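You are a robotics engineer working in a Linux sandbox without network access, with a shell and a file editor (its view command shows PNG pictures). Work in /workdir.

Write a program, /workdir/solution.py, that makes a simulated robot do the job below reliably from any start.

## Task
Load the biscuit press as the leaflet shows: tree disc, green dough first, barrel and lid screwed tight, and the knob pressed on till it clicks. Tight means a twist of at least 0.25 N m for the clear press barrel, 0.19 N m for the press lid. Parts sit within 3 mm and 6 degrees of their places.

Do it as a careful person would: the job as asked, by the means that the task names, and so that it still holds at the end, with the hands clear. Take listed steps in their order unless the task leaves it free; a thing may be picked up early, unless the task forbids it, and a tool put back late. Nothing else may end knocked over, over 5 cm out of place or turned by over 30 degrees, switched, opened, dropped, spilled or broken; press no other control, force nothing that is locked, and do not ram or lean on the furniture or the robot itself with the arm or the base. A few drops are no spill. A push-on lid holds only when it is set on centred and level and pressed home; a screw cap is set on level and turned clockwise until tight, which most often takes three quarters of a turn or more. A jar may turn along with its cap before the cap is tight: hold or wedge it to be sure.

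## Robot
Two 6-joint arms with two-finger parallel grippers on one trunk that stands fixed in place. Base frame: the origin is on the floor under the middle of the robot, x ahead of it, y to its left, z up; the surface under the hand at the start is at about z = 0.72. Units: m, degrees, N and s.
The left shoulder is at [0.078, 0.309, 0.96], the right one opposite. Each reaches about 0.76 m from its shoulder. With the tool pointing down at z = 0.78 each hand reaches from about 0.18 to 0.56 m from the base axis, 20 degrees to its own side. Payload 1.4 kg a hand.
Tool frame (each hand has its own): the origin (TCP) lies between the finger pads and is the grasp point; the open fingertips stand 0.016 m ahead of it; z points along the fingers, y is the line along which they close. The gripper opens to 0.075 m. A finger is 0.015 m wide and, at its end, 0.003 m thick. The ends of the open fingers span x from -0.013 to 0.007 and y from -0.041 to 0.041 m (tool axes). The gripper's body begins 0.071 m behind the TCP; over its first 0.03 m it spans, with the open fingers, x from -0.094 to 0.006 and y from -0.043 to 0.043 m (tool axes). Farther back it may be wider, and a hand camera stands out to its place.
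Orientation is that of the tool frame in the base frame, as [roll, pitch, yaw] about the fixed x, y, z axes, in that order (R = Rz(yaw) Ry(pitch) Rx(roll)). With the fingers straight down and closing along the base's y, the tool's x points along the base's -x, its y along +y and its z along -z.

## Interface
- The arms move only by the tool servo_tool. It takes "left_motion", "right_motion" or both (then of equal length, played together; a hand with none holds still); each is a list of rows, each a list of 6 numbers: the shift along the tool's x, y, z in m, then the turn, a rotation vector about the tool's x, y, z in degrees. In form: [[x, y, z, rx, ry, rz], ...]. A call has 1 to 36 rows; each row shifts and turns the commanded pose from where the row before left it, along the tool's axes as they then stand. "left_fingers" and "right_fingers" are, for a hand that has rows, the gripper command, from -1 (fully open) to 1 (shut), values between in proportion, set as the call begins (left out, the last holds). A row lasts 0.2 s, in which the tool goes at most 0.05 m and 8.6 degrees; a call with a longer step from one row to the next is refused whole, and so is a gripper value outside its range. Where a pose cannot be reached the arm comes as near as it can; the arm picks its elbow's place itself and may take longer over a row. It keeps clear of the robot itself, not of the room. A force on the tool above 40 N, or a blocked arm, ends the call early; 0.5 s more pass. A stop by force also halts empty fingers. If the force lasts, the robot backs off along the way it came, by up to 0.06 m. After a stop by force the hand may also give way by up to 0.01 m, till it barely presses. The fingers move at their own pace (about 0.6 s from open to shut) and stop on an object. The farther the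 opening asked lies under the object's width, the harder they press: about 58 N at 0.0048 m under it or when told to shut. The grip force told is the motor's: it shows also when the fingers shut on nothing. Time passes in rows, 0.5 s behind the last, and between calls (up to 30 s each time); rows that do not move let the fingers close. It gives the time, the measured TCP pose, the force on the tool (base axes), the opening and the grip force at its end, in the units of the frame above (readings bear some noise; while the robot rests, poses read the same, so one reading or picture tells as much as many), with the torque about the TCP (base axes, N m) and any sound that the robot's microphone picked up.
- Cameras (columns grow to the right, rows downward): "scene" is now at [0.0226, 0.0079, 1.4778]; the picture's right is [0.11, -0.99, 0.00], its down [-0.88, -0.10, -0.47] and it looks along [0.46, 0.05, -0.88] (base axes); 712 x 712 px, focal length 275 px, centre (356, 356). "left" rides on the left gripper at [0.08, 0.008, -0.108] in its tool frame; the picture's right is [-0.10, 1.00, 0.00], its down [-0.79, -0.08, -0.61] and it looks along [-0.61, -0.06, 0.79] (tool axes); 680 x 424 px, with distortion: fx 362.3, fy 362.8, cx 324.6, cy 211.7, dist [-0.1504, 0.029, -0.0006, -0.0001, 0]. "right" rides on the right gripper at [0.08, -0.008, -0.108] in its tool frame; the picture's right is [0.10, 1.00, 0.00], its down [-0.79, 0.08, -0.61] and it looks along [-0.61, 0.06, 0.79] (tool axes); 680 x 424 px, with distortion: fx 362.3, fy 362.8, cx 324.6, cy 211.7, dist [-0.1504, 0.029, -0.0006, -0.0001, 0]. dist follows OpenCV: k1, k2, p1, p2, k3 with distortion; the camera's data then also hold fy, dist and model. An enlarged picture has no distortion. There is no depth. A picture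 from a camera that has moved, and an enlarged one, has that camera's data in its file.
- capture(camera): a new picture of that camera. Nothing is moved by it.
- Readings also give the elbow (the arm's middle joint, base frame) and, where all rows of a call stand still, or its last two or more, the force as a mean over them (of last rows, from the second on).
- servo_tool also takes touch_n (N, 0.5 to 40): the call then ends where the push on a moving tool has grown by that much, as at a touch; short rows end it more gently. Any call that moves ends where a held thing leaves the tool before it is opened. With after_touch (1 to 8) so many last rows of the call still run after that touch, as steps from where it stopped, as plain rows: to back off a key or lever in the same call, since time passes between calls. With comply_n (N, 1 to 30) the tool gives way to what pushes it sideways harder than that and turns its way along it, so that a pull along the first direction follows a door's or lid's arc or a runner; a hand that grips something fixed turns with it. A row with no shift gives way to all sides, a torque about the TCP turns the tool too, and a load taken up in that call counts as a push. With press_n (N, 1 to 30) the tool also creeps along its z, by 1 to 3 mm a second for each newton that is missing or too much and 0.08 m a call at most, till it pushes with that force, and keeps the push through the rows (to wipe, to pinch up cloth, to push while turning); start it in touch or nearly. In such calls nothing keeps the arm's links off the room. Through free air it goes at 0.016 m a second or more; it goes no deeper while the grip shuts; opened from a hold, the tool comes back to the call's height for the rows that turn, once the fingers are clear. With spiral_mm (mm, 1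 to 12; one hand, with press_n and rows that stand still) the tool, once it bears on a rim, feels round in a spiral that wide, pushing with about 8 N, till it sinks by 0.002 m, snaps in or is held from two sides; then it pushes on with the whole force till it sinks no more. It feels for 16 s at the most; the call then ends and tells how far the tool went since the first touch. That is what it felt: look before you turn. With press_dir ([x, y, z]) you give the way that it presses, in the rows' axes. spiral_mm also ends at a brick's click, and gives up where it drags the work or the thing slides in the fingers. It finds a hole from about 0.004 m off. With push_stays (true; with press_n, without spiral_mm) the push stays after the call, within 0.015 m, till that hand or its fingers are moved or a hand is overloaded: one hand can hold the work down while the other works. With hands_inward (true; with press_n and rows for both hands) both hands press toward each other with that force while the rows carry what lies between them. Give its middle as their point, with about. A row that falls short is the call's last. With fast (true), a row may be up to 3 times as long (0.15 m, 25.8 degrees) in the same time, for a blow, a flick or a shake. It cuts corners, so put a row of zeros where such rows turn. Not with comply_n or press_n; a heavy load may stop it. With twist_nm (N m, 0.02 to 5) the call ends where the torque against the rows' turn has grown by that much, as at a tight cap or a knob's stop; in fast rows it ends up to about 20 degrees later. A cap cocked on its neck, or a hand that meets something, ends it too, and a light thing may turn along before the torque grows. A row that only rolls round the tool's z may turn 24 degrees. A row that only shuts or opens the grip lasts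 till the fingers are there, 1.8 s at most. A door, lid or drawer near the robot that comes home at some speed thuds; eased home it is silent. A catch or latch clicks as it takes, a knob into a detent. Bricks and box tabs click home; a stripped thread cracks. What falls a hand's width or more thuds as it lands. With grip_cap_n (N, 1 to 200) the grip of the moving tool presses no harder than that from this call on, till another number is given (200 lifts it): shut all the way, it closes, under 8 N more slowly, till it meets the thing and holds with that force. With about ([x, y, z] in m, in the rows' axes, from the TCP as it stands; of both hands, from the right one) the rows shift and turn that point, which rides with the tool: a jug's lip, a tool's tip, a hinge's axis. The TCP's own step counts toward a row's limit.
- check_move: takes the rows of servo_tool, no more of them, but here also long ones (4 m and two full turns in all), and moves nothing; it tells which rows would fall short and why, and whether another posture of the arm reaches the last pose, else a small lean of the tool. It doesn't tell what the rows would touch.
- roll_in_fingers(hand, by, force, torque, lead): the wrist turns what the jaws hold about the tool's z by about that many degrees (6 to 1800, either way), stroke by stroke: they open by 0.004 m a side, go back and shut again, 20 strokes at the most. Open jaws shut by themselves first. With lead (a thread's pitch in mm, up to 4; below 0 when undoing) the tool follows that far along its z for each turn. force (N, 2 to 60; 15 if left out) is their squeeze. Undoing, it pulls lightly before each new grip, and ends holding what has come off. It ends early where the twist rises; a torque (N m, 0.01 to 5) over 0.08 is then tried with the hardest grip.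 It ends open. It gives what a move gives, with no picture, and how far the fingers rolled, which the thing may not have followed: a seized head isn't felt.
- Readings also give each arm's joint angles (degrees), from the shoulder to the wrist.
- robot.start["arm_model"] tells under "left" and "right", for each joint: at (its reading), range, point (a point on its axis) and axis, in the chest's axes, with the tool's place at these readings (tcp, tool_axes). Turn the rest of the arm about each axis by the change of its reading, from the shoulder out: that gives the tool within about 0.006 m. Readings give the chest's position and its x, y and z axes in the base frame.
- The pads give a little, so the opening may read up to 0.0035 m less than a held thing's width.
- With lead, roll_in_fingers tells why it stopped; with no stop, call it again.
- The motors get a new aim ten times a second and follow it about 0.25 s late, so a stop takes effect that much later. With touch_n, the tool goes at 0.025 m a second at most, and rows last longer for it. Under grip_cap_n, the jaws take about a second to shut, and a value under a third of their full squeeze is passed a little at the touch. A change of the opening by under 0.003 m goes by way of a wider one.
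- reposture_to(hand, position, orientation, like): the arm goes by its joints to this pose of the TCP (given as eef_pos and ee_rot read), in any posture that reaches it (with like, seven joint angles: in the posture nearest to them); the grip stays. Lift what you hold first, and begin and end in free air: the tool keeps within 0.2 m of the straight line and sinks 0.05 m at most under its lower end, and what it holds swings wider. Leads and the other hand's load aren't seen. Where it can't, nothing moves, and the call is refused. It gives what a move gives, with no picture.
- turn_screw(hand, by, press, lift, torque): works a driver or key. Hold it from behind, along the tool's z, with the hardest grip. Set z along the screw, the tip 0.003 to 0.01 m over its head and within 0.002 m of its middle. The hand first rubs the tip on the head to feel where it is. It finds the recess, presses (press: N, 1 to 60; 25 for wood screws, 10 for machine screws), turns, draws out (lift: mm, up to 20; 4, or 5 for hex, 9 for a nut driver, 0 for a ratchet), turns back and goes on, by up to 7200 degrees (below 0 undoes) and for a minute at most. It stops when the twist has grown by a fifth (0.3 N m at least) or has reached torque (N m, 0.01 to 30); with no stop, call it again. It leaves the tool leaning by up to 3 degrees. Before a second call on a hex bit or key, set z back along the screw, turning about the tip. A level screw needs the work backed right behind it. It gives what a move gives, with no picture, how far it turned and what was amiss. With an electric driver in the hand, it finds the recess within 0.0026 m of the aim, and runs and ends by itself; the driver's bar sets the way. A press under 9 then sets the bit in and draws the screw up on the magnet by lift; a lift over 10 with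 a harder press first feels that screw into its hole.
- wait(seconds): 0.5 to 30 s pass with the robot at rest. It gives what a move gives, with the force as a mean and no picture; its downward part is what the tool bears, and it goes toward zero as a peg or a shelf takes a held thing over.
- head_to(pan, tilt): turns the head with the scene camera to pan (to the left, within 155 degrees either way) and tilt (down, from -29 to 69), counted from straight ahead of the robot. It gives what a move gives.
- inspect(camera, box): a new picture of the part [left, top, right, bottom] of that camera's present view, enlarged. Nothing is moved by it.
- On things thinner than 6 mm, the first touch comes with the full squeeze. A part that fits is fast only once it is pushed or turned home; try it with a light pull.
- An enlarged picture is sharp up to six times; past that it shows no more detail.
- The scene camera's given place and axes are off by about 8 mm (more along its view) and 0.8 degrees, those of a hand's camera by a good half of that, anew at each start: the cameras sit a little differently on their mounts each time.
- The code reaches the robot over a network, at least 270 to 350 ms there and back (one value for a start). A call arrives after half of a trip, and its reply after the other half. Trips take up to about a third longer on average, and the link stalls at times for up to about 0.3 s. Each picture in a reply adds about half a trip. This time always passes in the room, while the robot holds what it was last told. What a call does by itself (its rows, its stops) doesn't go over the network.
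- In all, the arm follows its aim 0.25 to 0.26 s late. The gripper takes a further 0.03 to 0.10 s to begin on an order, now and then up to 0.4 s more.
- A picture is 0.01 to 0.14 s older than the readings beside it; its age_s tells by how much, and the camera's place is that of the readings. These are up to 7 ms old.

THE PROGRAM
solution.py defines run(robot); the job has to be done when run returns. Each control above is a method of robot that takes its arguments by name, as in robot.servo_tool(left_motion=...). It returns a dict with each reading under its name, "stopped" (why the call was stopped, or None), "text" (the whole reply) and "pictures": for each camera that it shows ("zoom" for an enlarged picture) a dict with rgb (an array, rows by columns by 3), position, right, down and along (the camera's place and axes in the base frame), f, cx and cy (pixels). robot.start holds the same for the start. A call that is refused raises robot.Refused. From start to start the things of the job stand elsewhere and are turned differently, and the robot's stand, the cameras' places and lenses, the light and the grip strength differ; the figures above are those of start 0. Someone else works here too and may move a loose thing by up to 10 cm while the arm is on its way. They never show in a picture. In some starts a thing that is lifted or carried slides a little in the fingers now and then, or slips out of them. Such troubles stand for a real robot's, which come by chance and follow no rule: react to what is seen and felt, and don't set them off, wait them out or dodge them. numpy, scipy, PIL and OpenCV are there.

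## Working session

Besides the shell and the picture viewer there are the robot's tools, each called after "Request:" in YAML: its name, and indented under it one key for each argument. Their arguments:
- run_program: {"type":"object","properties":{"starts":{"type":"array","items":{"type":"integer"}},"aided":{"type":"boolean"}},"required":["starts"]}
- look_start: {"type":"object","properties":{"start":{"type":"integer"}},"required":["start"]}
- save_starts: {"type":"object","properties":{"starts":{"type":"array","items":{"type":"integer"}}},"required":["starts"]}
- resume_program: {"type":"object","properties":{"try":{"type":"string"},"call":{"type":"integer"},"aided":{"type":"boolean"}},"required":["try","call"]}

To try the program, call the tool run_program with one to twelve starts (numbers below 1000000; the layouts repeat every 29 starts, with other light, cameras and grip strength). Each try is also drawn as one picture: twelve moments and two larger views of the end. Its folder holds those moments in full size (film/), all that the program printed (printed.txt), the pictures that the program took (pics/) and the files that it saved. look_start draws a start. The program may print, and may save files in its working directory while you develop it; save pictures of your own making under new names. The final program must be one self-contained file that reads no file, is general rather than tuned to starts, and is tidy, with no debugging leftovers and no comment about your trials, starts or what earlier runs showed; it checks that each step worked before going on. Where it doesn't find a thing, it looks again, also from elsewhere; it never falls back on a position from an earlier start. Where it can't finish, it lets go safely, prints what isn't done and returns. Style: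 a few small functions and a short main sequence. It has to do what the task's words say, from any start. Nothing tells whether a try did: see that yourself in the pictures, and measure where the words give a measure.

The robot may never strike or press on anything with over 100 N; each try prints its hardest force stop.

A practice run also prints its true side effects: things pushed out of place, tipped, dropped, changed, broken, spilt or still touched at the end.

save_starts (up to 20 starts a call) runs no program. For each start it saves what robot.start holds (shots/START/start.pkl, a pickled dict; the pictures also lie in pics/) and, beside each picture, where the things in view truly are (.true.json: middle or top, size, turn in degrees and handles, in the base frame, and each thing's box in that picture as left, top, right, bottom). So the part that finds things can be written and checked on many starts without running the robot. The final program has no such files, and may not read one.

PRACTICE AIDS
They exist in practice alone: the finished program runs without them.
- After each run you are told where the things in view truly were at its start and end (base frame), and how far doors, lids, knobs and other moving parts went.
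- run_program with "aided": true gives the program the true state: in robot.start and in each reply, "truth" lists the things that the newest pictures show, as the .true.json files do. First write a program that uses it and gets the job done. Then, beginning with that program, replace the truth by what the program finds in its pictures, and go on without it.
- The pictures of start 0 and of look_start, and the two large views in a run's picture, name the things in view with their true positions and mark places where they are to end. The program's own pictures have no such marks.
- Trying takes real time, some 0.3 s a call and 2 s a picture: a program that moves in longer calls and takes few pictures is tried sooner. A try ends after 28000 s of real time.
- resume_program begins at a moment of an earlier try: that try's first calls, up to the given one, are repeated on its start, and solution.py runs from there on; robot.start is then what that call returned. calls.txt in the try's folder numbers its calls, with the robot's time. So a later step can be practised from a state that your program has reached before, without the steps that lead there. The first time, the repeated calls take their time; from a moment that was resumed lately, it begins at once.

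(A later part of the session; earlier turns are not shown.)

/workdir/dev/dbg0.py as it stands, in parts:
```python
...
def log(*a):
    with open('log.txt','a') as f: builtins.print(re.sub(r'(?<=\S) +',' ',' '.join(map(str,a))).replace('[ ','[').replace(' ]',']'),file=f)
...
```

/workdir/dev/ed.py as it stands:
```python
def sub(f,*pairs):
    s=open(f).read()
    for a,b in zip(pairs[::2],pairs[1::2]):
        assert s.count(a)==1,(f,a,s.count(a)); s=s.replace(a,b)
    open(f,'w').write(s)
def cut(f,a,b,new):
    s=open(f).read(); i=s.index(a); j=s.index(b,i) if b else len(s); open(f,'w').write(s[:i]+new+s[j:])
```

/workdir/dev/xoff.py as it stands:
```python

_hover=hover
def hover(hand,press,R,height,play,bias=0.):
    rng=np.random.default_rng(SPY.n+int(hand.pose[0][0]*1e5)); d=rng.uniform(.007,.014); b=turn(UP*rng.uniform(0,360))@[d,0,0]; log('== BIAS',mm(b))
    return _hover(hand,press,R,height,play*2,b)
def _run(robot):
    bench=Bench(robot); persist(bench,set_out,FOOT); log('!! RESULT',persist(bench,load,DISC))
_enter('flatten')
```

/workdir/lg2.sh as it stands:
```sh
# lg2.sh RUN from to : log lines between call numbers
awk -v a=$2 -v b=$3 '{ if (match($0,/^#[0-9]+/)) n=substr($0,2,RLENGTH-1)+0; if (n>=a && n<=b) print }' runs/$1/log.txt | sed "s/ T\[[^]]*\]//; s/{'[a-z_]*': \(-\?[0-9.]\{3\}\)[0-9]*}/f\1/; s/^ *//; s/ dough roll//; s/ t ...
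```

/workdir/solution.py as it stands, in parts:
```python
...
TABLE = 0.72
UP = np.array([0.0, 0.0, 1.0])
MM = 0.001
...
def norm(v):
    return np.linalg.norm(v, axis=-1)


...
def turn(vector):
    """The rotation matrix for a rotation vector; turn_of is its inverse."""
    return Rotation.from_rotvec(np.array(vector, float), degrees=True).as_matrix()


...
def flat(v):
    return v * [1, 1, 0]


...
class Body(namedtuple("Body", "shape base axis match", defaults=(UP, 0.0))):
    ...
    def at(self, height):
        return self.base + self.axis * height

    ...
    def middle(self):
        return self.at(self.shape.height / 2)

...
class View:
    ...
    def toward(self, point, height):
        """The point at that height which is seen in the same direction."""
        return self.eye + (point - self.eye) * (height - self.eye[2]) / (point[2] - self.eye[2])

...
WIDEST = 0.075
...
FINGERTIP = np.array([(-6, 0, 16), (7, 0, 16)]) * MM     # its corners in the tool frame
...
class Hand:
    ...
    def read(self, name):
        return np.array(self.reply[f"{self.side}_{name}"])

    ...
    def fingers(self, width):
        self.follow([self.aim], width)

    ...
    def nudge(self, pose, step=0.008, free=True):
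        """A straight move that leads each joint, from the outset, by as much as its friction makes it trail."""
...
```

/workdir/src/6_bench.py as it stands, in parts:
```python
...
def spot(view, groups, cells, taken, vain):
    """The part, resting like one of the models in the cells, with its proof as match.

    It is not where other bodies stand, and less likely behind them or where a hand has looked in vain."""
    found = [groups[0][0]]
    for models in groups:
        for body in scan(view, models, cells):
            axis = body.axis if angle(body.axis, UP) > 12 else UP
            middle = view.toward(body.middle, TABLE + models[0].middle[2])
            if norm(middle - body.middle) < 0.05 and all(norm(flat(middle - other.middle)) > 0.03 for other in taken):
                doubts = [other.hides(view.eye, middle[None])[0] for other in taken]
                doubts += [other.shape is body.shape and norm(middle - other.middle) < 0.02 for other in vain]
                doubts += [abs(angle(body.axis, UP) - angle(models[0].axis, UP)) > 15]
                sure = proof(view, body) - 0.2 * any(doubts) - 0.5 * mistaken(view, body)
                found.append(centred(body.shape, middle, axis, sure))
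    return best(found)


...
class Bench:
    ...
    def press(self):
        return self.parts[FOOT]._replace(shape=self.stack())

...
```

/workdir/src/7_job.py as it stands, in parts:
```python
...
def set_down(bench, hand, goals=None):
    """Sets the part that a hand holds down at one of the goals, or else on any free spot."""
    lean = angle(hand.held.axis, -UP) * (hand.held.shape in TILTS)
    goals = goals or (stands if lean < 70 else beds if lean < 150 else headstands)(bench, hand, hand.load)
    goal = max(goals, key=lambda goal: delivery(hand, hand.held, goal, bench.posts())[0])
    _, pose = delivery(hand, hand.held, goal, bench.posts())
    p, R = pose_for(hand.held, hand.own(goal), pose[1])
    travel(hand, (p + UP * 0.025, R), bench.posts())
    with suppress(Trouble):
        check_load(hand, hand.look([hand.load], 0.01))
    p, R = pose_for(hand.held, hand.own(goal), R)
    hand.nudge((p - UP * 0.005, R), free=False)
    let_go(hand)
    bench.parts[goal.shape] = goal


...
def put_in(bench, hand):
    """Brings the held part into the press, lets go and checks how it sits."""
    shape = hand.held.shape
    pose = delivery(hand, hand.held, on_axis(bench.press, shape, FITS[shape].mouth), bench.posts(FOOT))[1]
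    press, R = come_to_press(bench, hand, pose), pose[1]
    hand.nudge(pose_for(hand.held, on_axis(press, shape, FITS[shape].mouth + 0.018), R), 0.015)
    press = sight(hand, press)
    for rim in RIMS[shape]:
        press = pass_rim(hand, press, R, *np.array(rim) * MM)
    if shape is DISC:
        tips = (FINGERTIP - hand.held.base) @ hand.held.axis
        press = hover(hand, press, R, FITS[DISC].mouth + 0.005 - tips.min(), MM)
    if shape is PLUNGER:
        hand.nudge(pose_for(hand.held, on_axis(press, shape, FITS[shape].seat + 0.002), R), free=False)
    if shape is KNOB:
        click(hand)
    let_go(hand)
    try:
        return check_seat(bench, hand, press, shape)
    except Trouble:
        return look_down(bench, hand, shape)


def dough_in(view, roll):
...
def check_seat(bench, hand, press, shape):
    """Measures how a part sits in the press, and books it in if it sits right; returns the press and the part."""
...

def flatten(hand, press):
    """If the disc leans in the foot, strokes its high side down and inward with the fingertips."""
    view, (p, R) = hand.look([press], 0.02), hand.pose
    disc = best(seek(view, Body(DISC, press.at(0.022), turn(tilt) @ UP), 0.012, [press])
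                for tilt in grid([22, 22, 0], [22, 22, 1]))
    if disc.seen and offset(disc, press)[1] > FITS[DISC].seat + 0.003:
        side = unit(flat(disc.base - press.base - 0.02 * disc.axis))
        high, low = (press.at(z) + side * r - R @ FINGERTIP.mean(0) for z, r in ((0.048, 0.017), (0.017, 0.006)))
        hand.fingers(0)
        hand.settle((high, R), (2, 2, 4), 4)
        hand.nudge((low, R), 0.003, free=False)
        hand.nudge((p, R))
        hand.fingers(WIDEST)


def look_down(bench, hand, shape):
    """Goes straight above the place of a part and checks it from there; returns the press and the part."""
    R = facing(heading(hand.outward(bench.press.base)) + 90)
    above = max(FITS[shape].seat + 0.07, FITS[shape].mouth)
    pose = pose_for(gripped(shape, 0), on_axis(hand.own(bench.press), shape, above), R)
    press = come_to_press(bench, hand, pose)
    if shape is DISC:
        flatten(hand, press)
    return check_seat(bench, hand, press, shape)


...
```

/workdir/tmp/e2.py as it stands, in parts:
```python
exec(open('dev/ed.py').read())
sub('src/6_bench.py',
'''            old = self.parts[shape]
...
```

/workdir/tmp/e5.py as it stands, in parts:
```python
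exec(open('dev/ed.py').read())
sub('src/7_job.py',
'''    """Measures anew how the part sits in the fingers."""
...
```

Request:
run_program:
  starts: [87,88,89,90,91,93,94,95]
  aided: true

```text
start 87: the program ran to its end; ended at 216 s after 121 calls; force stops 0; side effects: none; picture: runs/047_start87/film.png
truly, at the start (base frame, m): biscuit press foot middle [0.324, -0.14, 0.733], turned 167.0 degrees; tree disc middle [0.372, 0.242, 0.741], turned -126.0 degrees; green dough roll middle [0.544, 0.133, 0.742], turned -103.0 degrees; cream dough roll middle [0.529, 0.413, 0.737], turned -5.0 degrees; press plunger middle [0.479, -0.059, 0.767], turned 107.0 degrees; clear press barrel middle [0.653, 0.164, 0.769], turned -2.0 degrees; press lid middle [0.633, -0.205, 0.728], turned -23.0 degrees; plunger knob middle [0.693, 0.071, 0.733], turned 35.0 degrees; heart disc middle [0.419, 0.307, 0.741], turned -126.0 degrees; disc holder middle [0.372, 0.242, 0.73], turned -36.0 degrees; star disc middle [0.325, 0.177, 0.741], turned -126.0 degrees; dough board middle [0.556, 0.231, 0.724], turned 3.0 degrees
truly, at the end (base frame, m): biscuit press foot middle [0.319, 0.003, 0.733], turned -168.0 degrees; tree disc middle [0.32, 0.004, 0.735], turned 147.0 degrees; green dough roll middle [0.544, 0.133, 0.742], turned -103.0 degrees; cream dough roll middle [0.529, 0.413, 0.737], turned -5.0 degrees; clear press barrel middle [0.653, 0.164, 0.769], turned -2.0 degrees; press lid middle [0.633, -0.205, 0.728], turned -23.0 degrees; plunger knob middle [0.693, 0.071, 0.733], turned 35.0 degrees; star disc middle [0.324, 0.178, 0.741], turned -126.0 degrees; disc holder middle [0.371, 0.243, 0.73], turned -36.0 degrees; heart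 disc middle [0.419, 0.307, 0.741], turned -126.0 degrees; dough board middle [0.556, 0.231, 0.724], turned 3.0 degrees
the tree disc is not seen in its place

start 88: the program ran to its end; ended at 260 s after 163 calls; force stops 0; side effects: none; picture: runs/047_start88/film.png
truly, at the start (base frame, m): biscuit press foot middle [0.413, 0.009, 0.733], turned -49.0 degrees; tree disc middle [0.365, 0.343, 0.741], turned -101.0 degrees; green dough roll middle [0.68, 0.175, 0.737], turned -79.0 degrees; cream dough roll middle [0.695, 0.377, 0.737], turned 17.0 degrees; press plunger middle [0.506, 0.097, 0.767], turned 123.0 degrees; clear press barrel middle [0.536, -0.056, 0.769], turned -134.0 degrees; press lid middle [0.47, 0.177, 0.728], turned 81.0 degrees; plunger knob middle [0.274, -0.21, 0.733], turned 170.0 degrees; star disc middle [0.349, 0.265, 0.741], turned -101.0 degrees; disc holder middle [0.365, 0.343, 0.73], turned -11.0 degrees; heart disc middle [0.381, 0.422, 0.741], turned -101.0 degrees; dough board middle [0.56, 0.31, 0.724], turned 0.0 degrees
truly, at the end (base frame, m): biscuit press foot middle [0.343, -0.007, 0.733], turned -61.0 degrees; tree disc middle [0.342, -0.007, 0.735], turned 149.0 degrees; green dough roll middle [0.68, 0.175, 0.737], turned -79.0 degrees; cream dough roll middle [0.695, 0.377, 0.737], turned 17.0 degrees; press plunger middle [0.506, 0.097, 0.767], turned 123.0 degrees; clear press barrel middle [0.536, -0.056, 0.769], turned -134.0 degrees; press lid middle [0.47, 0.177, 0.728], turned 81.0 degrees; plunger knob middle [0.408, -0.159, 0.733], turned 122.0 degrees; star disc middle [0.349, 0.265, 0.741], turned -101.0 degrees; disc holder middle [0.365, 0.343, 0.73], turned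 -11.0 degrees; dough board middle [0.56, 0.31, 0.724], turned 0.0 degrees; icing pen pack middle [0.45, -0.84, 0.75], turned -95.0 degrees; sprinkle tin middle [0.36, -0.88, 0.753], turned -90.0 degrees; heart disc middle [0.381, 0.422, 0.741], turned -101.0 degrees
the tree disc is not seen in its place

start 89: the program ran to its end; ended at 658 s after 395 calls; force stops 0; side effects: none; picture: runs/047_start89/film.png
truly, at the start (base frame, m): biscuit press foot middle [0.473, 0.039, 0.733], turned 33.0 degrees; tree disc middle [0.508, 0.219, 0.741], turned -89.0 degrees; green dough roll middle [0.385, 0.173, 0.737], turned 141.0 degrees; cream dough roll middle [0.703, -0.068, 0.737], turned 10.0 degrees; press plunger middle [0.57, -0.088, 0.767], turned -177.0 degrees; clear press barrel middle [0.702, 0.193, 0.769], turned 52.0 degrees; press lid middle [0.531, -0.163, 0.728], turned 143.0 degrees; plunger knob middle [0.625, -0.189, 0.733], turned -12.0 degrees; star disc middle [0.51, 0.139, 0.741], turned -89.0 degrees; disc holder middle [0.508, 0.219, 0.73], turned 1.0 degrees; heart disc middle [0.506, 0.299, 0.741], turned -89.0 degrees; dough board middle [0.61, 0.21, 0.724], turned 0.0 degrees
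truly, at the end (base frame, m): biscuit press foot middle [0.343, 0.011, 0.733], turned 23.0 degrees; tree disc middle [0.341, 0.008, 0.742], turned -59.0 degrees; green dough roll middle [0.384, 0.219, 0.737], turned -27.0 degrees; cream dough roll middle [0.703, -0.068, 0.737], turned 10.0 degrees; press plunger middle [0.57, -0.088, 0.767], turned -177.0 degrees; clear press barrel middle [0.702, 0.193, 0.769], turned 52.0 degrees; press lid middle [0.531, -0.163, 0.728], turned 143.0 degrees; plunger knob middle [0.625, -0.189, 0.733], turned -12.0 degrees; disc holder middle [0.508, 0.219, 0.73], turned 1.0 degrees; heart disc middle [0.506, 0.299, 0.741], turned -89.0 degrees; star disc middle [0.51, 0.139, 0.741], turned -89.0 degrees; dough board middle [0.61, 0.21, 0.724], turned 0.0 degrees
the tree disc is not seen in its place
the tree disc is not seen in its place
out of time
out of time
out of time
out of time

start 90: the program ran to its end; ended at 231 s after 142 calls; force stops 0; side effects: none; picture: runs/047_start90/film.png
truly, at the start (base frame, m): biscuit press foot middle [0.343, 0.131, 0.733], turned -151.0 degrees; tree disc middle [0.316, 0.344, 0.741], turned -119.0 degrees; green dough roll middle [0.484, 0.151, 0.737], turned 41.0 degrees; cream dough roll middle [0.493, 0.088, 0.737], turned -12.0 degrees; press plunger middle [0.628, 0.193, 0.767], turned 85.0 degrees; clear press barrel middle [0.524, 0.025, 0.769], turned -89.0 degrees; press lid middle [0.581, -0.196, 0.728], turned 151.0 degrees; plunger knob middle [0.451, -0.123, 0.733], turned 80.0 degrees; star disc middle [0.277, 0.274, 0.741], turned -119.0 degrees; disc holder middle [0.316, 0.344, 0.73], turned -29.0 degrees; heart disc middle [0.354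, 0.415, 0.741], turned -119.0 degrees; dough board middle [0.51, 0.31, 0.724], turned 0.0 degrees
truly, at the end (base frame, m): biscuit press foot middle [0.343, -0.01, 0.733], turned 143.0 degrees; tree disc middle [0.344, -0.011, 0.735], turned 136.0 degrees; green dough roll middle [0.484, 0.151, 0.737], turned 41.0 degrees; cream dough roll middle [0.493, 0.088, 0.737], turned -12.0 degrees; press plunger middle [0.628, 0.193, 0.767], turned 85.0 degrees; clear press barrel middle [0.524, 0.025, 0.769], turned -89.0 degrees; press lid middle [0.581, -0.196, 0.728], turned 151.0 degrees; plunger knob middle [0.451, -0.123, 0.733], turned 80.0 degrees; star disc middle [0.277, 0.274, 0.741], turned -119.0 degrees; disc holder middle [0.316, 0.344, 0.73], turned -29.0 degrees; dough board middle [0.51, 0.31, 0.724], turned 0.0 degrees; icing pen pack middle [0.4, -0.84, 0.75], turned -95.0 degrees; sprinkle tin middle [0.31, -0.88, 0.753], turned -90.0 degrees; heart disc middle [0.354, 0.415, 0.741], turned -119.0 degrees; ginger star pack middle [0.495, -0.845, 0.753], turned -86.0 degrees
the fingers missed the press foot
the tree disc is not seen in its place

start 91: the program ran to its end; ended at 669 s after 400 calls; force stops 0; side effects: none; picture: runs/047_start91/film.png
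truly, at the start (base frame, m): biscuit press foot middle [0.48, -0.143, 0.733], turned -148.0 degrees; tree disc middle [0.66, 0.073, 0.741], turned -135.0 degrees; green dough roll middle [0.594, -0.075, 0.737], turned 109.0 degrees; cream dough roll middle [0.519, 0.049, 0.737], turned 55.0 degrees; press plunger middle [0.499, -0.264, 0.767], turned 116.0 degrees; clear press barrel middle [0.405, -0.027, 0.769], turned -84.0 degrees; press lid middle [0.463, -0.432, 0.728], turned 17.0 degrees; plunger knob middle [0.308, -0.101, 0.733], turned -43.0 degrees; leaflet middle [0.737, -0.403, 0.853], turned -134.0 degrees
truly, at the end (base frame, m): biscuit press foot middle [0.312, 0.022, 0.733], turned -88.0 degrees; tree disc middle [0.312, 0.026, 0.743], turned -174.0 degrees; green dough roll middle [0.594, -0.075, 0.737], turned 109.0 degrees; cream dough roll middle [0.519, 0.049, 0.737], turned 55.0 degrees; press plunger middle [0.499, -0.264, 0.767], turned 116.0 degrees; clear press barrel middle [0.405, -0.027, 0.769], turned -84.0 degrees; press lid middle [0.463, -0.432, 0.728], turned 17.0 degrees; plunger knob middle [0.308, -0.101, 0.733], turned -43.0 degrees; star disc middle [0.604, 0.016, 0.741], turned -135.0 degrees; disc holder middle [0.66, 0.073, 0.73], turned -45.0 degrees; dough board middle [0.721, 0.0, 0.724], turned -45.0 degrees; heart disc middle [0.717, 0.129, 0.741], turned -135.0 degrees
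the tree disc is not seen in its place
the tree disc is not seen in its place
the tree disc is not seen in its place
the tree disc is not seen in its place
the tree disc is not seen in its place
the tree disc is not seen in its place
the tree disc is not seen in its place
the tree disc is not seen in its place
the tree disc is not seen in its place
out of time
out of time
out of time

start 93: the program ran to its end; ended at 689 s after 406 calls; force stops 0; side effects: none; picture: runs/047_start93/film.png
truly, at the start (base frame, m): biscuit press foot middle [0.45, -0.323, 0.733], turned -86.0 degrees; tree disc middle [0.345, 0.102, 0.741], turned -74.0 degrees; green dough roll middle [0.645, 0.095, 0.737], turned -12.0 degrees; cream dough roll middle [0.55, 0.121, 0.745], turned 132.0 degrees; press plunger middle [0.652, -0.06, 0.767], turned 3.0 degrees; clear press barrel middle [0.413, -0.13, 0.769], turned -160.0 degrees; press lid middle [0.518, -0.136, 0.728], turned 87.0 degrees; plunger knob middle [0.584, -0.286, 0.733], turned 10.0 degrees; star disc middle [0.367, 0.025, 0.741], turned -74.0 degrees; disc holder middle [0.345, 0.102, 0.73], turned 16.0 degrees; heart disc middle [0.323, 0.179, 0.741], turned -74.0 degrees; dough board middle [0.517, 0.141, 0.724], turned -7.0 degrees
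truly, at the end (base frame, m): biscuit press foot middle [0.311, -0.079, 0.733], turned 51.0 degrees; tree disc middle [0.309, -0.081, 0.742], turned -52.0 degrees; green dough roll middle [0.645, 0.095, 0.737], turned -12.0 degrees; cream dough roll middle [0.55, 0.121, 0.745], turned 132.0 degrees; press plunger middle [0.652, -0.06, 0.767], turned 3.0 degrees; clear press barrel middle [0.413, -0.13, 0.769], turned -160.0 degrees; press lid middle [0.518, -0.136, 0.728], turned 87.0 degrees; plunger knob middle [0.584, -0.286, 0.733], turned 10.0 degrees; star disc middle [0.367, 0.025, 0.741], turned -74.0 degrees; disc holder middle [0.345, 0.102, 0.73], turned 16.0 degrees; heart disc middle [0.323, 0.179, 0.741], turned -74.0 degrees; dough board middle [0.517, 0.141, 0.724], turned -7.0 degrees
the press foot is not seen where it should be
the right arm was stopped
the tree disc is not seen in its place
the tree disc is not seen in its place
the tree disc is not seen in its place
the tree disc is not seen in its place
the tree disc is not seen in its place
the tree disc is not seen in its place
the tree disc is not seen in its place
out of time
out of time
out of time
out of time
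out of time

start 94: the program ran to its end; ended at 206 s after 123 calls; force stops 0; side effects: none; picture: runs/047_start94/film.png
truly, at the start (base frame, m): biscuit press foot middle [0.508, -0.095, 0.733], turned -117.0 degrees; tree disc middle [0.388, 0.111, 0.741], turned -110.0 degrees; green dough roll middle [0.5, -0.206, 0.737], turned 25.0 degrees; cream dough roll middle [0.613, -0.107, 0.737], turned 169.0 degrees; press plunger middle [0.5, -0.295, 0.767], turned 157.0 degrees; clear press barrel middle [0.62, -0.47, 0.769], turned -100.0 degrees; press lid middle [0.384, -0.059, 0.728], turned -173.0 degrees; plunger knob middle [0.392, -0.437, 0.733], turned -161.0 degrees; star disc middle [0.361, 0.035, 0.741], turned -110.0 degrees; disc holder middle [0.388, 0.111, 0.73], turned -20.0 degrees; heart disc middle [0.415, 0.186, 0.741], turned -110.0 degrees; dough board middle [0.56, 0.11, 0.724], turned 0.0 degrees
truly, at the end (base frame, m): biscuit press foot middle [0.366, -0.197, 0.733], turned -126.0 degrees; tree disc middle [0.366, -0.197, 0.735], turned -131.0 degrees; green dough roll middle [0.5, -0.206, 0.737], turned 25.0 degrees; cream dough roll middle [0.613, -0.107, 0.737], turned 169.0 degrees; press plunger middle [0.5, -0.295, 0.767], turned 157.0 degrees; clear press barrel middle [0.62, -0.47, 0.769], turned -100.0 degrees; press lid middle [0.384, -0.059, 0.728], turned -173.0 degrees; plunger knob middle [0.392, -0.437, 0.733], turned -161.0 degrees; star disc middle [0.361, 0.035, 0.741], turned -110.0 degrees; disc holder middle [0.388, 0.111, 0.73], turned -20.0 degrees; dough board middle [0.56, 0.11, 0.724], turned 0.0 degrees; heart disc middle [0.415, 0.186, 0.741], turned -110.0 degrees
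the tree disc is not seen in its place

start 95: the program ran to its end; ended at 212 s after 125 calls; force stops 0; side effects: none; picture: runs/047_start95/film.png
truly, at the start (base frame, m): biscuit press foot middle [0.498, -0.196, 0.733], turned -82.0 degrees; tree disc middle [0.453, 0.2, 0.741], turned -97.0 degrees; green dough roll middle [0.338, 0.013, 0.737], turned -128.0 degrees; cream dough roll middle [0.331, -0.059, 0.737], turned -109.0 degrees; press plunger middle [0.367, -0.166, 0.767], turned -155.0 degrees; clear press barrel middle [0.519, -0.042, 0.769], turned 34.0 degrees; press lid middle [0.651, -0.319, 0.728], turned 132.0 degrees; plunger knob middle [0.4, -0.257, 0.733], turned -6.0 degrees; star disc middle [0.443, 0.121, 0.741], turned -97.0 degrees; disc holder middle [0.453, 0.2, 0.73], turned -7.0 degrees; heart disc middle [0.464, 0.279, 0.741], turned -97.0 degrees; dough board middle [0.56, 0.16, 0.724], turned 0.0 degrees
truly, at the end (base frame, m): biscuit press foot middle [0.325, 0.115, 0.733], turned -52.0 degrees; tree disc middle [0.324, 0.115, 0.735], turned -36.0 degrees; green dough roll middle [0.338, 0.013, 0.737], turned -128.0 degrees; cream dough roll middle [0.331, -0.059, 0.737], turned -109.0 degrees; press plunger middle [0.367, -0.166, 0.767], turned -155.0 degrees; clear press barrel middle [0.519, -0.042, 0.769], turned 34.0 degrees; press lid middle [0.651, -0.319, 0.728], turned 132.0 degrees; plunger knob middle [0.4, -0.257, 0.733], turned -6.0 degrees; star disc middle [0.443, 0.121, 0.741], turned -97.0 degrees; disc holder middle [0.452, 0.2, 0.73], turned -7.0 degrees; heart disc middle [0.462, 0.279, 0.741], turned -97.0 degrees; dough board middle [0.56, 0.16, 0.724], turned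 0.0 degrees
the tree disc is not seen in its place
```

```bash
cd /workdir && for s in 87 88 89 90 91 93 94 95; do echo -n "$s "; awk '/== BIAS/{on=1; printf "%s ",$0} on&&/== flatten/{printf " FL"} on&&match($0,/\|tree \[[^]]*\] y[-0-9.]* t[0-9]*/){s=substr($0,RSTART,RLENGTH); sub(/.* t/,"",s); if(s!=l) printf " %s",s; l=s}' runs/047_start$s/log.txt; echo; done; grep -n "== flatten" runs/047_start91/log.txt | head -1;  awk '/== flatten/{n++} n==1' runs/047_start91/log.txt | sed "s/ T\[[^]]*\]//" | head -22 | cut -c1-150; echo; awk '/== flatten/{n++} n==2' runs/047_start93/log.txt | sed "s/ T\[[^]]*\]//" | head -20 | cut -c1-150
```

```text
87 == BIAS [-5.3 9.2 0.]  1 0 1 0 FL 72 69 FL 0
88 == BIAS [-3.6 -9.1 0.]  0 1 29 FL 25 FL 0
89 == BIAS [-9.8 -7.7 0.]  0 FL 20 FL
90 == BIAS [12.2 1. 0.]  0 1 7 FL 0 22 FL 7
91 == BIAS [0.5 7.2 0.]  1 26 FL FL FL FL FL FL FL FL 24 FL
93 == BIAS [-8.8 -5.3 0.]  0 38 FL 37 FL FL 35 34 FL 32 FL 31 FL 21 FL
94 == BIAS [5.1 11.9 0.]  1 0 FL 21 26 FL 0
95 == BIAS [9.7 9.1 0.]  1 0 1 0 FL 13 7 6 13 6 13 5 14 FL 0
72:== flatten 
== flatten 
   see@69 tree disc [300.6 21.9 753.8] a[-6.1 -21.5] m0.79 d [-5.2 2.6 8.3]
   see@69 tree disc [304. 23.8 746.4] a[2.2 -27.8] m0.81 d [-1.8 4.5 0.8]
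   see@69 tree disc [304.8 24.2 745.] a[8.6 -32.9] m0.87 d [-1. 4.8 -0.6]
   see@69 tree disc [302.2 22.8 747.4] a[-8. 0.2] m0.50 d [-3.6 3.5 1.8]
   see@69 tree disc [307.5 25.8 729.4] a[-3.7 -0.3] m0.78 d [1.8 6.5 -16.2]
   see@69 tree disc [306.1 24. 743.5] a[25.1 0.8] m0.77 d [0.3 4.7 -2.1]
   see@69 tree disc [301.9 22.2 735.2] a[-17.7 20.1] m0.50 d [-3.9 2.8 -10.4]
   see@69 tree disc [303.9 23.5 739.2] a[-2.2 17.4] m0.78 d [-1.8 4.2 -6.4]
   see@69 tree disc [305.7 23.6 745.4] a[24.3 3.9] m0.75 d [-0. 4.3 -0.2]
#70 t103.0 l [315.5 17. 818.5] F[0 1 1] w0.0 g42 {'left_fingers': 1.0} 
#72 t105.3 l [324.5 26.2 787.1] F[0 -1 1] w0.0 g42 
#74 t108.8 l [320.5 16.5 765.9] F[-1 1 5] w0.0 g42 
#76 t111.7 l [314.2 15.5 820.4] F[0 0 -1] w0.0 g42 |tree [312, 26, 743] y-171.0 t26
#77 t113.2 l [314.9 14.1 824.1] F[-1 0 0] w74.5 g0 {'left_fingers': -1.0} 
   see@78 press [304.5 18. 724.2] a[-0.1 -0.1] m0.93 d [-1.3 -1.3 0.6]
   see@78 tree disc [306.5 25. 730.9] a[-0.4 -7.4] m0.92 d [2. 7. -6.8]
!! the tree disc is not seen in its place
#80 t119.2 l [317.5 513.9 965.2] F[0 0 0] w74.5 g0 {'left_fingers': -1.0} 
   view1@86
   view2@89
#91 t133.9 l [311.2 195.9 978.2] F[2 -1 1] w74.5 g0 

== flatten 
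   see@145 tree disc [314.6 -80.2 737.1] a[-14.7 -22.4] m0.52 d [3. -2.7 -5.5]
   see@145 tree disc [313.2 -79.2 749.5] a[-1.9 -1.] m0.74 d [1.6 -1.7 6.8]
   see@145 tree disc [315.2 -95.7 770.5] a[33.4 -20.7] m0.50 d [3.6 -18.3 27.9]
   see@145 tree disc [306.9 -80.5 741.9] a[-22.4 29.2] m0.86 d [-4.7 -3. -0.7]
   see@145 tree disc [314. -80.9 758.2] a[-9. 9.1] m0.62 d [2.5 -3.5 15.6]
   see@145 tree disc [306.9 -82.3 743.3] a[50. -3.5] m0.89 d [-4.7 -4.8 0.7]
   see@145 tree disc [306.9 -80.4 741.9] a[-22.3 29.3] m0.88 d [-4.7 -3. -0.8]
   see@145 tree disc [308.9 -84.6 748.7] a[-16.5 31.1] m0.72 d [-2.7 -7.1 6.1]
   see@145 tree disc [307.6 -85.6 748.6] a[44.1 2.4] m0.48 d [-4. -8.2 6.]
#146 t234.1 r [309.3 -76.2 814.9] F[-1 0 0] w0.0 g45 {'right_fingers': 1.0} 
#148 t236.5 r [303.3 -61.7 783.2] F[0 -1 0] w0.0 g45 
#149 t237.7 r [304.6 -59. 784.1] F[-2 -1 0] w0.0 g46 
#151 t241.4 r [308.9 -68.5 755.3] F[-1 0 2] w0.0 g45 |tree [307, -81, 744] y-48.0 t37
#153 t244.6 r [309.6 -76.9 814.9] F[-1 0 -1] w0.0 g46 
#154 t246.0 r [310.5 -76.9 817.2] F[0 1 -1] w75.0 g0 {'right_fingers': -1.0} 
   see@155 press [312.6 -78.8 720.9] a[0.1 -0.1] m0.92 d [0.9 -1.3 0.2]
   see@155 tree disc [307.6 -87.8 738.8] a[6.7 -5.1] m0.41 d [-4.9 -9. 4.4]
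!! the tree disc is not seen in its place
#157 t255.4 r [331.1 -478.7 952.8] F[-1 0 -1] w75.0 g0 {'right_fingers': -1.0} 
```

```bash
cd /workdir && python3 dev/sm.py 047_start89; sh lg2.sh 047_start89 75 190 170 | grep -v "^see\|^#\|drift" | head -30;  sh lg2.sh 047_start90 10 22 170
```

```text
047_start89 | foo l15down | tre l15 x2 
   !!@76 !! the tree is not seen in its place | gre l15down tree120!![23.5 31.2 -14.3] | gre l15down tree121!![23.7 31.9 -14.3] | gre l15down tree121!![23.9 31.7 -14.3] | gre l25down tree119!![23.3 31.3 -14.4] | gre l15down tree120!![22.9 30.1 -14.4] | gre l15down 
   !!@395 !! out of time 
   !!@395 !! RESULT False real 724 cpu 76
!! the tree disc is not seen in its place
view1@85
view2@88
view3@93
view4@98
view5@103
view6@110
survey@110 barrel134 green132 cream144 plunger152 lid145 knob139 star150 heart141 foot119
== flatten 
!! the tree disc is not seen in its place
view1@131
view2@134
view3@139
view4@144
view5@149
survey@149 barrel128 green129 cream146 plunger162 lid145 knob138 star150 heart145 foot120 tree120
GRIP l 25 s-41
GRIP l 25 s-41
GRIP r 15 s-42
GRIP l 15 s59
GRIP r 30 s53
== fetch green
GRIP l 15 s59
== set_down 
view1@175
view2@178
view3@183
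view4@188
#13 l [301.9 161.5 869.5] F[2 0 0] w74.9 g0 f-1.0 
see@14 foot [343.4 119.5 723.5] a[-1.7 -0.9] m0.86 d [12.9 -23.9 3.5]
see@14 foot [343.4 119.5 723.5] a[-1.7 -0.9] m0.86 d [-0. -0. 0.]
drift [0. 0. 0.] -> [6.8 -14.6 1.4] offs [0. 0. 0. 1.4 0.9 -0.2]
GRIP l 15 s57
#16 l [337.1 127.9 811.9] F[-3 2 0] w74.9 g0 |foot [349, 129, 733] y-151.0 t0
#18 l [340.3 125. 783.4] F[1 -1 1] w74.9 g0 
see@19 foot [359.4 129.8 727.4] a[-2.2 -3.2] m0.48 d [22. 1. 6.]
#21 l [362. 126. 790.8] F[2 -2 -1] w74.9 g0 
```

```bash
cd /workdir && cat > tmp/e6.py <<'E'
exec(open('dev/ed.py').read())
cut('src/7_job.py','def flatten(','def look_down(','''def flatten(hand, press):
    """Pats a disc that may lean in the foot down with the fingertips, drawing them inward; across, then along."""
    start = hand.pose
    for R in (turn(-90 * UP) @ start[1], start[1]):
        for width, height in ((38, 50), (38, 19), (29, 12), (20, 9), (20, 50)):
            hand.fingers(width * MM)
            hand.nudge((press.at(height * MM) - R @ FINGERTIP.mean(0), R), free=False)
    hand.nudge(start)
    hand.fingers(WIDEST)


''')
sub('src/6_bench.py',
'''            if norm(middle - body.middle) < 0.05 and all(norm(flat(middle - other.middle)) > 0.03 for other in taken):
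''','''            place = view.toward(middle, max(middle[2], TABLE + 0.015))
            if norm(middle - body.middle) < 0.05 and all(norm(flat(place - other.middle)) > 0.03 for other in taken):
''')
sub('src/7_job.py','''    try:
        return check_seat(bench, hand, press, shape)
    except Trouble:
        return look_down(bench, hand, shape)
''','''    with suppress(Trouble):
        return check_seat(bench, hand, press, shape)
    return look_down(bench, hand, shape)
''')
E
python3 tmp/e6.py; sed -i 's/uniform(.007,.014)/uniform(.005,.012)/' dev/xoff.py; sh mk.sh dev/xoff.py; echo "LIMIT=330" >> solution.py
```

```text
(no output)
```

Request:
run_program:
  starts: [96,97,98,99,100,101,102,103]
  aided: true

```text
start 96: the program ran to its end; ended at 158 s after 102 calls; force stops 0; side effects: none; picture: runs/048_start96/film.png
truly, at the start (base frame, m): biscuit press foot middle [0.534, -0.188, 0.733], turned 39.0 degrees; tree disc middle [0.458, 0.356, 0.741], turned -116.0 degrees; green dough roll middle [0.563, 0.013, 0.737], turned -44.0 degrees; cream dough roll middle [0.67, 0.127, 0.737], turned -10.0 degrees; press plunger middle [0.474, -0.012, 0.767], turned -88.0 degrees; clear press barrel middle [0.586, 0.144, 0.769], turned -141.0 degrees; press lid middle [0.468, 0.154, 0.728], turned 82.0 degrees; plunger knob middle [0.492, 0.079, 0.733], turned 152.0 degrees; star disc middle [0.423, 0.284, 0.741], turned -116.0 degrees; disc holder middle [0.458, 0.356, 0.73], turned -26.0 degrees; heart disc middle [0.493, 0.428, 0.741], turned -116.0 degrees; dough board middle [0.61, 0.31, 0.724], turned 0.0 degrees
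truly, at the end (base frame, m): biscuit press foot middle [0.342, -0.001, 0.733], turned 79.0 degrees; tree disc middle [0.342, -0.002, 0.735], turned 145.0 degrees; green dough roll middle [0.563, 0.013, 0.737], turned -44.0 degrees; cream dough roll middle [0.67, 0.127, 0.737], turned -10.0 degrees; press plunger middle [0.474, -0.012, 0.767], turned -88.0 degrees; clear press barrel middle [0.586, 0.144, 0.769], turned -141.0 degrees; press lid middle [0.468, 0.154, 0.728], turned 82.0 degrees; plunger knob middle [0.492, 0.079, 0.733], turned 152.0 degrees; star disc middle [0.423, 0.284, 0.741], turned -116.0 degrees; disc holder middle [0.458, 0.356, 0.73], turned -26.0 degrees; dough board middle [0.61, 0.31, 0.724], turned 0.0 degrees; icing pen pack middle [0.5, -0.84, 0.75], turned -95.0 degrees; sprinkle tin middle [0.41, -0.88, 0.753], turned -90.0 degrees

start 97: the program ran to its end; ended at 153 s after 109 calls; force stops 0; side effects: none; picture: runs/048_start97/film.png
truly, at the start (base frame, m): biscuit press foot middle [0.494, -0.274, 0.733], turned 147.0 degrees; tree disc middle [0.395, 0.206, 0.741], turned -102.0 degrees; green dough roll middle [0.611, 0.163, 0.737], turned 137.0 degrees; cream dough roll middle [0.394, -0.159, 0.737], turned -83.0 degrees; press plunger middle [0.335, -0.429, 0.767], turned 162.0 degrees; clear press barrel middle [0.256, -0.338, 0.769], turned 59.0 degrees; press lid middle [0.457, -0.059, 0.728], turned -58.0 degrees; plunger knob middle [0.334, -0.03, 0.733], turned -99.0 degrees; star disc middle [0.379, 0.128, 0.741], turned -102.0 degrees; disc holder middle [0.395, 0.206, 0.73], turned -12.0 degrees; dough board middle [0.51, 0.16, 0.724], turned 0.0 degrees; heart disc middle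 [0.411, 0.284, 0.741], turned -102.0 degrees
truly, at the end (base frame, m): biscuit press foot middle [0.329, 0.039, 0.733], turned -147.0 degrees; tree disc middle [0.329, 0.039, 0.735], turned -95.0 degrees; cream dough roll middle [0.394, -0.159, 0.737], turned -83.0 degrees; press plunger middle [0.335, -0.429, 0.767], turned 162.0 degrees; clear press barrel middle [0.256, -0.338, 0.769], turned 59.0 degrees; press lid middle [0.457, -0.059, 0.728], turned -58.0 degrees; plunger knob middle [0.334, -0.03, 0.733], turned -99.0 degrees; star disc middle [0.376, 0.128, 0.741], turned -101.0 degrees; disc holder middle [0.392, 0.206, 0.73], turned -11.0 degrees; dough board middle [0.51, 0.16, 0.724], turned 0.0 degrees; heart disc middle [0.408, 0.285, 0.741], turned -102.0 degrees; leaflet middle [0.696, -0.145, 0.853], turned -84.0 degrees
the press foot is not seen where it should be

start 98: the program ran to its end; ended at 132 s after 97 calls; force stops 0; side effects: none; picture: runs/048_start98/film.png
truly, at the start (base frame, m): biscuit press foot middle [0.348, -0.154, 0.733], turned 93.0 degrees; tree disc middle [0.365, 0.176, 0.741], turned -66.0 degrees; green dough roll middle [0.623, 0.073, 0.737], turned -51.0 degrees; cream dough roll middle [0.576, 0.271, 0.745], turned 20.0 degrees; press plunger middle [0.631, -0.175, 0.767], turned 131.0 degrees; clear press barrel middle [0.444, -0.155, 0.769], turned -86.0 degrees; press lid middle [0.524, -0.136, 0.728], turned 69.0 degrees; plunger knob middle [0.42, 0.013, 0.733], turned 119.0 degrees; heart disc middle [0.332, 0.249, 0.741], turned -66.0 degrees; disc holder middle [0.365, 0.176, 0.73], turned 24.0 degrees; dough board middle [0.569, 0.243, 0.724], turned 8.0 degrees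; star disc middle [0.398, 0.104, 0.741], turned -66.0 degrees
truly, at the end (base frame, m): biscuit press foot middle [0.324, 0.013, 0.733], turned 102.0 degrees; tree disc middle [0.323, 0.014, 0.735], turned 42.0 degrees; green dough roll middle [0.623, 0.073, 0.737], turned -51.0 degrees; press plunger middle [0.631, -0.175, 0.767], turned 131.0 degrees; clear press barrel middle [0.444, -0.155, 0.769], turned -86.0 degrees; press lid middle [0.524, -0.136, 0.728], turned 69.0 degrees; plunger knob middle [0.42, 0.013, 0.733], turned 119.0 degrees; star disc middle [0.399, 0.104, 0.741], turned -66.0 degrees; disc holder middle [0.365, 0.176, 0.73], turned 24.0 degrees; heart disc middle [0.332, 0.249, 0.741], turned -66.0 degrees; dough board middle [0.569, 0.243, 0.724], turned 8.0 degrees

start 99: the program ran to its end; ended at 136 s after 95 calls; force stops 0; side effects: none; picture: runs/048_start99/film.png
truly, at the start (base frame, m): biscuit press foot middle [0.519, -0.124, 0.733], turned -9.0 degrees; tree disc middle [0.417, 0.333, 0.741], turned -84.0 degrees; green dough roll middle [0.617, 0.285, 0.745], turned -98.0 degrees; cream dough roll middle [0.218, 0.162, 0.737], turned -164.0 degrees; press plunger middle [0.317, 0.193, 0.767], turned 40.0 degrees; clear press barrel middle [0.467, -0.246, 0.769], turned 32.0 degrees; press lid middle [0.523, 0.035, 0.728], turned 111.0 degrees; plunger knob middle [0.369, 0.104, 0.733], turned 15.0 degrees; star disc middle [0.425, 0.253, 0.741], turned -84.0 degrees; disc holder middle [0.417, 0.333, 0.73], turned 6.0 degrees; heart disc middle [0.409, 0.412, 0.741], turned -84.0 degrees; dough board middle [0.602, 0.285, 0.724], turned -21.0 degrees
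truly, at the end (base frame, m): biscuit press foot middle [0.372, -0.046, 0.733], turned 12.0 degrees; tree disc middle [0.371, -0.047, 0.735], turned 142.0 degrees; green dough roll middle [0.617, 0.285, 0.745], turned -98.0 degrees; cream dough roll middle [0.218, 0.162, 0.737], turned -164.0 degrees; press plunger middle [0.317, 0.193, 0.767], turned 40.0 degrees; clear press barrel middle [0.467, -0.246, 0.769], turned 32.0 degrees; press lid middle [0.523, 0.035, 0.728], turned 111.0 degrees; plunger knob middle [0.369, 0.104, 0.733], turned 15.0 degrees; star disc middle [0.425, 0.253, 0.741], turned -84.0 degrees; disc holder middle [0.417, 0.333, 0.73], turned 6.0 degrees; icing pen pack middle [0.4, -0.84, 0.75], turned -95.0 degrees; dough board middle [0.602, 0.285, 0.724], turned -21.0 degrees; sprinkle tin middle [0.31, -0.88, 0.753], turned -90.0 degrees; ginger star pack middle [0.495, -0.845, 0.753], turned -86.0 degrees; leaflet middle [0.798, 0.077, 0.853], turned -88.0 degrees

start 100: the program ran to its end; ended at 256 s after 178 calls; force stops 0; side effects: none; picture: runs/048_start100/film.png
truly, at the start (base frame, m): biscuit press foot middle [0.408, -0.017, 0.733], turned -158.0 degrees; tree disc middle [0.335, 0.218, 0.741], turned -64.0 degrees; green dough roll middle [0.593, 0.203, 0.742], turned 1.0 degrees; cream dough roll middle [0.54, -0.038, 0.737], turned -111.0 degrees; press plunger middle [0.527, -0.168, 0.767], turned -73.0 degrees; clear press barrel middle [0.642, -0.268, 0.769], turned 179.0 degrees; press lid middle [0.238, -0.016, 0.728], turned -43.0 degrees; plunger knob middle [0.426, -0.108, 0.733], turned -98.0 degrees; star disc middle [0.369, 0.146, 0.741], turned -64.0 degrees; disc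 holder middle [0.335, 0.218, 0.73], turned 26.0 degrees; heart disc middle [0.3, 0.29, 0.741], turned -64.0 degrees; dough board middle [0.552, 0.163, 0.724], turned 29.0 degrees
truly, at the end (base frame, m): biscuit press foot middle [0.357, 0.016, 0.733], turned -128.0 degrees; tree disc middle [0.357, 0.017, 0.735], turned -52.0 degrees; green dough roll middle [0.593, 0.203, 0.742], turned 1.0 degrees; cream dough roll middle [0.54, -0.038, 0.737], turned -111.0 degrees; press plunger middle [0.527, -0.168, 0.767], turned -73.0 degrees; clear press barrel middle [0.642, -0.268, 0.769], turned 179.0 degrees; press lid middle [0.238, -0.016, 0.728], turned -43.0 degrees; plunger knob middle [0.426, -0.108, 0.733], turned -98.0 degrees; star disc middle [0.369, 0.146, 0.741], turned -64.0 degrees; disc holder middle [0.335, 0.218, 0.73], turned 26.0 degrees; dough board middle [0.552, 0.163, 0.724], turned 29.0 degrees; heart disc middle [0.3, 0.29, 0.741], turned -64.0 degrees; leaflet middle [0.756, 0.016, 0.853], turned -93.0 degrees
the press foot is not seen where it should be
the tree disc is not seen in its place

start 101: the program ran to its end; ended at 304 s after 192 calls; force stops 0; side effects: none; picture: runs/048_start101/film.png
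truly, at the start (base frame, m): biscuit press foot middle [0.541, 0.042, 0.733], turned 163.0 degrees; tree disc middle [0.4, 0.22, 0.741], turned -58.0 degrees; cream dough roll middle [0.645, -0.044, 0.737], turned 102.0 degrees; press plunger middle [0.535, -0.381, 0.767], turned 96.0 degrees; clear press barrel middle [0.652, -0.173, 0.769], turned 163.0 degrees; press lid middle [0.406, -0.178, 0.728], turned 29.0 degrees; plunger knob middle [0.557, -0.173, 0.733], turned 152.0 degrees; star disc middle [0.443, 0.152, 0.741], turned -58.0 degrees; disc holder middle [0.4, 0.22, 0.73], turned 32.0 degrees; heart disc middle [0.358, 0.288, 0.741], turned -58.0 degrees
truly, at the end (base frame, m): biscuit press foot middle [0.313, 0.006, 0.733], turned 140.0 degrees; tree disc middle [0.313, 0.01, 0.743], turned -73.0 degrees; green dough roll middle [0.712, 0.281, 0.737], turned 55.0 degrees; cream dough roll middle [0.645, -0.044, 0.737], turned 102.0 degrees; press plunger middle [0.535, -0.381, 0.767], turned 96.0 degrees; clear press barrel middle [0.652, -0.173, 0.769], turned 163.0 degrees; press lid middle [0.406, -0.178, 0.728], turned 29.0 degrees; plunger knob middle [0.557, -0.173, 0.733], turned 152.0 degrees; heart disc middle [0.358, 0.288, 0.741], turned -58.0 degrees; disc holder middle [0.4, 0.22, 0.73], turned 32.0 degrees; star disc middle [0.443, 0.152, 0.741], turned -58.0 degrees
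the tree disc is not seen in its place
the fingers missed the tree disc
there is no room to grip the tree disc
there is no room to grip the tree disc
out of time
out of time
out of time
out of time
out of time
out of time
out of time
out of time

start 102: the program ran to its end; ended at 211 s after 129 calls; force stops 0; side effects: none; picture: runs/048_start102/film.png
truly, at the start (base frame, m): biscuit press foot middle [0.48, 0.144, 0.733], turned -148.0 degrees; tree disc middle [0.278, 0.161, 0.741], turned -61.0 degrees; green dough roll middle [0.412, 0.215, 0.737], turned -75.0 degrees; cream dough roll middle [0.213, 0.34, 0.737], turned 154.0 degrees; press plunger middle [0.607, -0.042, 0.767], turned -93.0 degrees; clear press barrel middle [0.426, 0.071, 0.769], turned 51.0 degrees; press lid middle [0.53, 0.265, 0.728], turned -113.0 degrees; plunger knob middle [0.598, 0.184, 0.733], turned -36.0 degrees; dough board middle [0.354, 0.368, 0.724], turned 45.0 degrees; star disc middle [0.317, 0.091, 0.741], turned -61.0 degrees; heart disc middle [0.24, 0.231, 0.741], turned -61.0 degrees; disc holder middle [0.278, 0.161, 0.73], turned 29.0 degrees; leaflet middle [0.623, 0.506, 0.853], turned -47.0 degrees
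truly, at the end (base frame, m): biscuit press foot middle [0.386, -0.08, 0.733], turned 152.0 degrees; tree disc middle [0.385, -0.08, 0.735], turned -35.0 degrees; green dough roll middle [0.412, 0.215, 0.737], turned -75.0 degrees; cream dough roll middle [0.213, 0.34, 0.737], turned 154.0 degrees; press plunger middle [0.607, -0.042, 0.767], turned -93.0 degrees; clear press barrel middle [0.426, 0.071, 0.769], turned 51.0 degrees; press lid middle [0.53, 0.265, 0.728], turned -113.0 degrees; plunger knob middle [0.598, 0.184, 0.733], turned -36.0 degrees; star disc middle [0.317, 0.091, 0.741], turned -61.0 degrees; disc holder middle [0.278, 0.161, 0.73], turned 29.0 degrees; dough board middle [0.354, 0.368, 0.724], turned 45.0 degrees; leaflet middle [0.623, 0.506, 0.853], turned -47.0 degrees; heart disc middle [0.24, 0.231, 0.741], turned -61.0 degrees
a pose is out of reach

start 103: the program ran to its end; ended at 149 s after 99 calls; force stops 0; side effects: none; picture: runs/048_start103/film.png
truly, at the start (base frame, m): biscuit press foot middle [0.403, 0.056, 0.733], turned -32.0 degrees; tree disc middle [0.42, 0.419, 0.741], turned -92.0 degrees; green dough roll middle [0.52, 0.229, 0.737], turned 67.0 degrees; cream dough roll middle [0.212, 0.32, 0.737], turned -97.0 degrees; press plunger middle [0.504, -0.046, 0.767], turned 88.0 degrees; clear press barrel middle [0.336, 0.208, 0.769], turned -102.0 degrees; press lid middle [0.583, 0.131, 0.728], turned 134.0 degrees; plunger knob middle [0.439, 0.149, 0.733], turned -179.0 degrees; star disc middle [0.417, 0.339, 0.741], turned -92.0 degrees; disc holder middle [0.42, 0.419, 0.73], turned -2.0 degrees; dough board middle [0.51, 0.41, 0.724], turned 0.0 degrees; heart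 disc middle [0.423, 0.499, 0.741], turned -92.0 degrees
truly, at the end (base frame, m): biscuit press foot middle [0.359, 0.008, 0.733], turned -33.0 degrees; tree disc middle [0.359, 0.007, 0.735], turned 147.0 degrees; green dough roll middle [0.52, 0.229, 0.737], turned 67.0 degrees; cream dough roll middle [0.212, 0.32, 0.737], turned -97.0 degrees; press plunger middle [0.504, -0.046, 0.767], turned 88.0 degrees; clear press barrel middle [0.336, 0.208, 0.769], turned -102.0 degrees; press lid middle [0.583, 0.131, 0.728], turned 134.0 degrees; plunger knob middle [0.439, 0.149, 0.733], turned -179.0 degrees; icing pen pack middle [0.4, -0.74, 0.75], turned -95.0 degrees; sprinkle tin middle [0.31, -0.78, 0.753], turned -90.0 degrees; star disc middle [0.417, 0.339, 0.741], turned -92.0 degrees; ginger star pack middle [0.495, -0.745, 0.753], turned -86.0 degrees; red pizza box inner wall middle [0.41, -0.856, 0.741], turned to -0.0 degrees (shut 90.0, open 0.0); disc holder middle [0.42, 0.419, 0.73], turned -2.0 degrees; dough board middle [0.51, 0.41, 0.724], turned 0.0 degrees; red pizza box wall top middle [0.41, -0.885, 0.741], turned to -0.0 degrees (shut 90.0, open 0.0)
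truly, parts that move: red pizza box inner wall turns from 90 (shut) to 0 (open) degrees: -0 at the start, -0 to -0 on the way, -0 at the end; red pizza box wall top turns from 90 (shut) to 0 (open) degrees: -0 at the start, -0 to -0 on the way, -0 at the end
```

```bash
cd /workdir && cat > dev/fl.sh <<'E'
for d in runs/$1_*; do echo -n "${d##*start} "; awk '/== BIAS/{on=1; printf "%s ",$0} on&&/== flatten/{printf " FL"} on&&match($0,/\|tree \[[^]]*\] y[-0-9.]* t[0-9]*/){s=substr($0,RSTART,RLENGTH); sub(/.* t/,"",s); if(s!=l) printf " %s",s; l=s} /RESULT/{printf " %s",$3}' $d/log.txt; echo; done
E
sh dev/fl.sh 048
```

```text
100 == BIAS [-6.1 8.8 0.]  1 0 FL 64 65 67 66 91 71 68 80 71 79 78 81 FL 44 43 44 45 0 True
101 == BIAS [-0.6 5.8 0.]  1 37 FL 34 33 32 31 30 22 29 26 False
102 == BIAS [-6.1 1.9 0.]  1 0 40 FL FL 20 19 0 True
103 == BIAS [-0.2 -5.5 0.]  1 29 FL 0 True
96 == BIAS [0.2 -9.2 0.]  0 1 41 FL 0 True
97 == BIAS [6.5 -0.9 0.]  1 36 FL 33 35 33 22 20 0 True
98 == BIAS [4.1 -8.8 0.]  0 1 46 FL 27 26 4 0 True
99 == BIAS [-9.7 -0.3 0.]  1 0 32 FL 20 0 True
```

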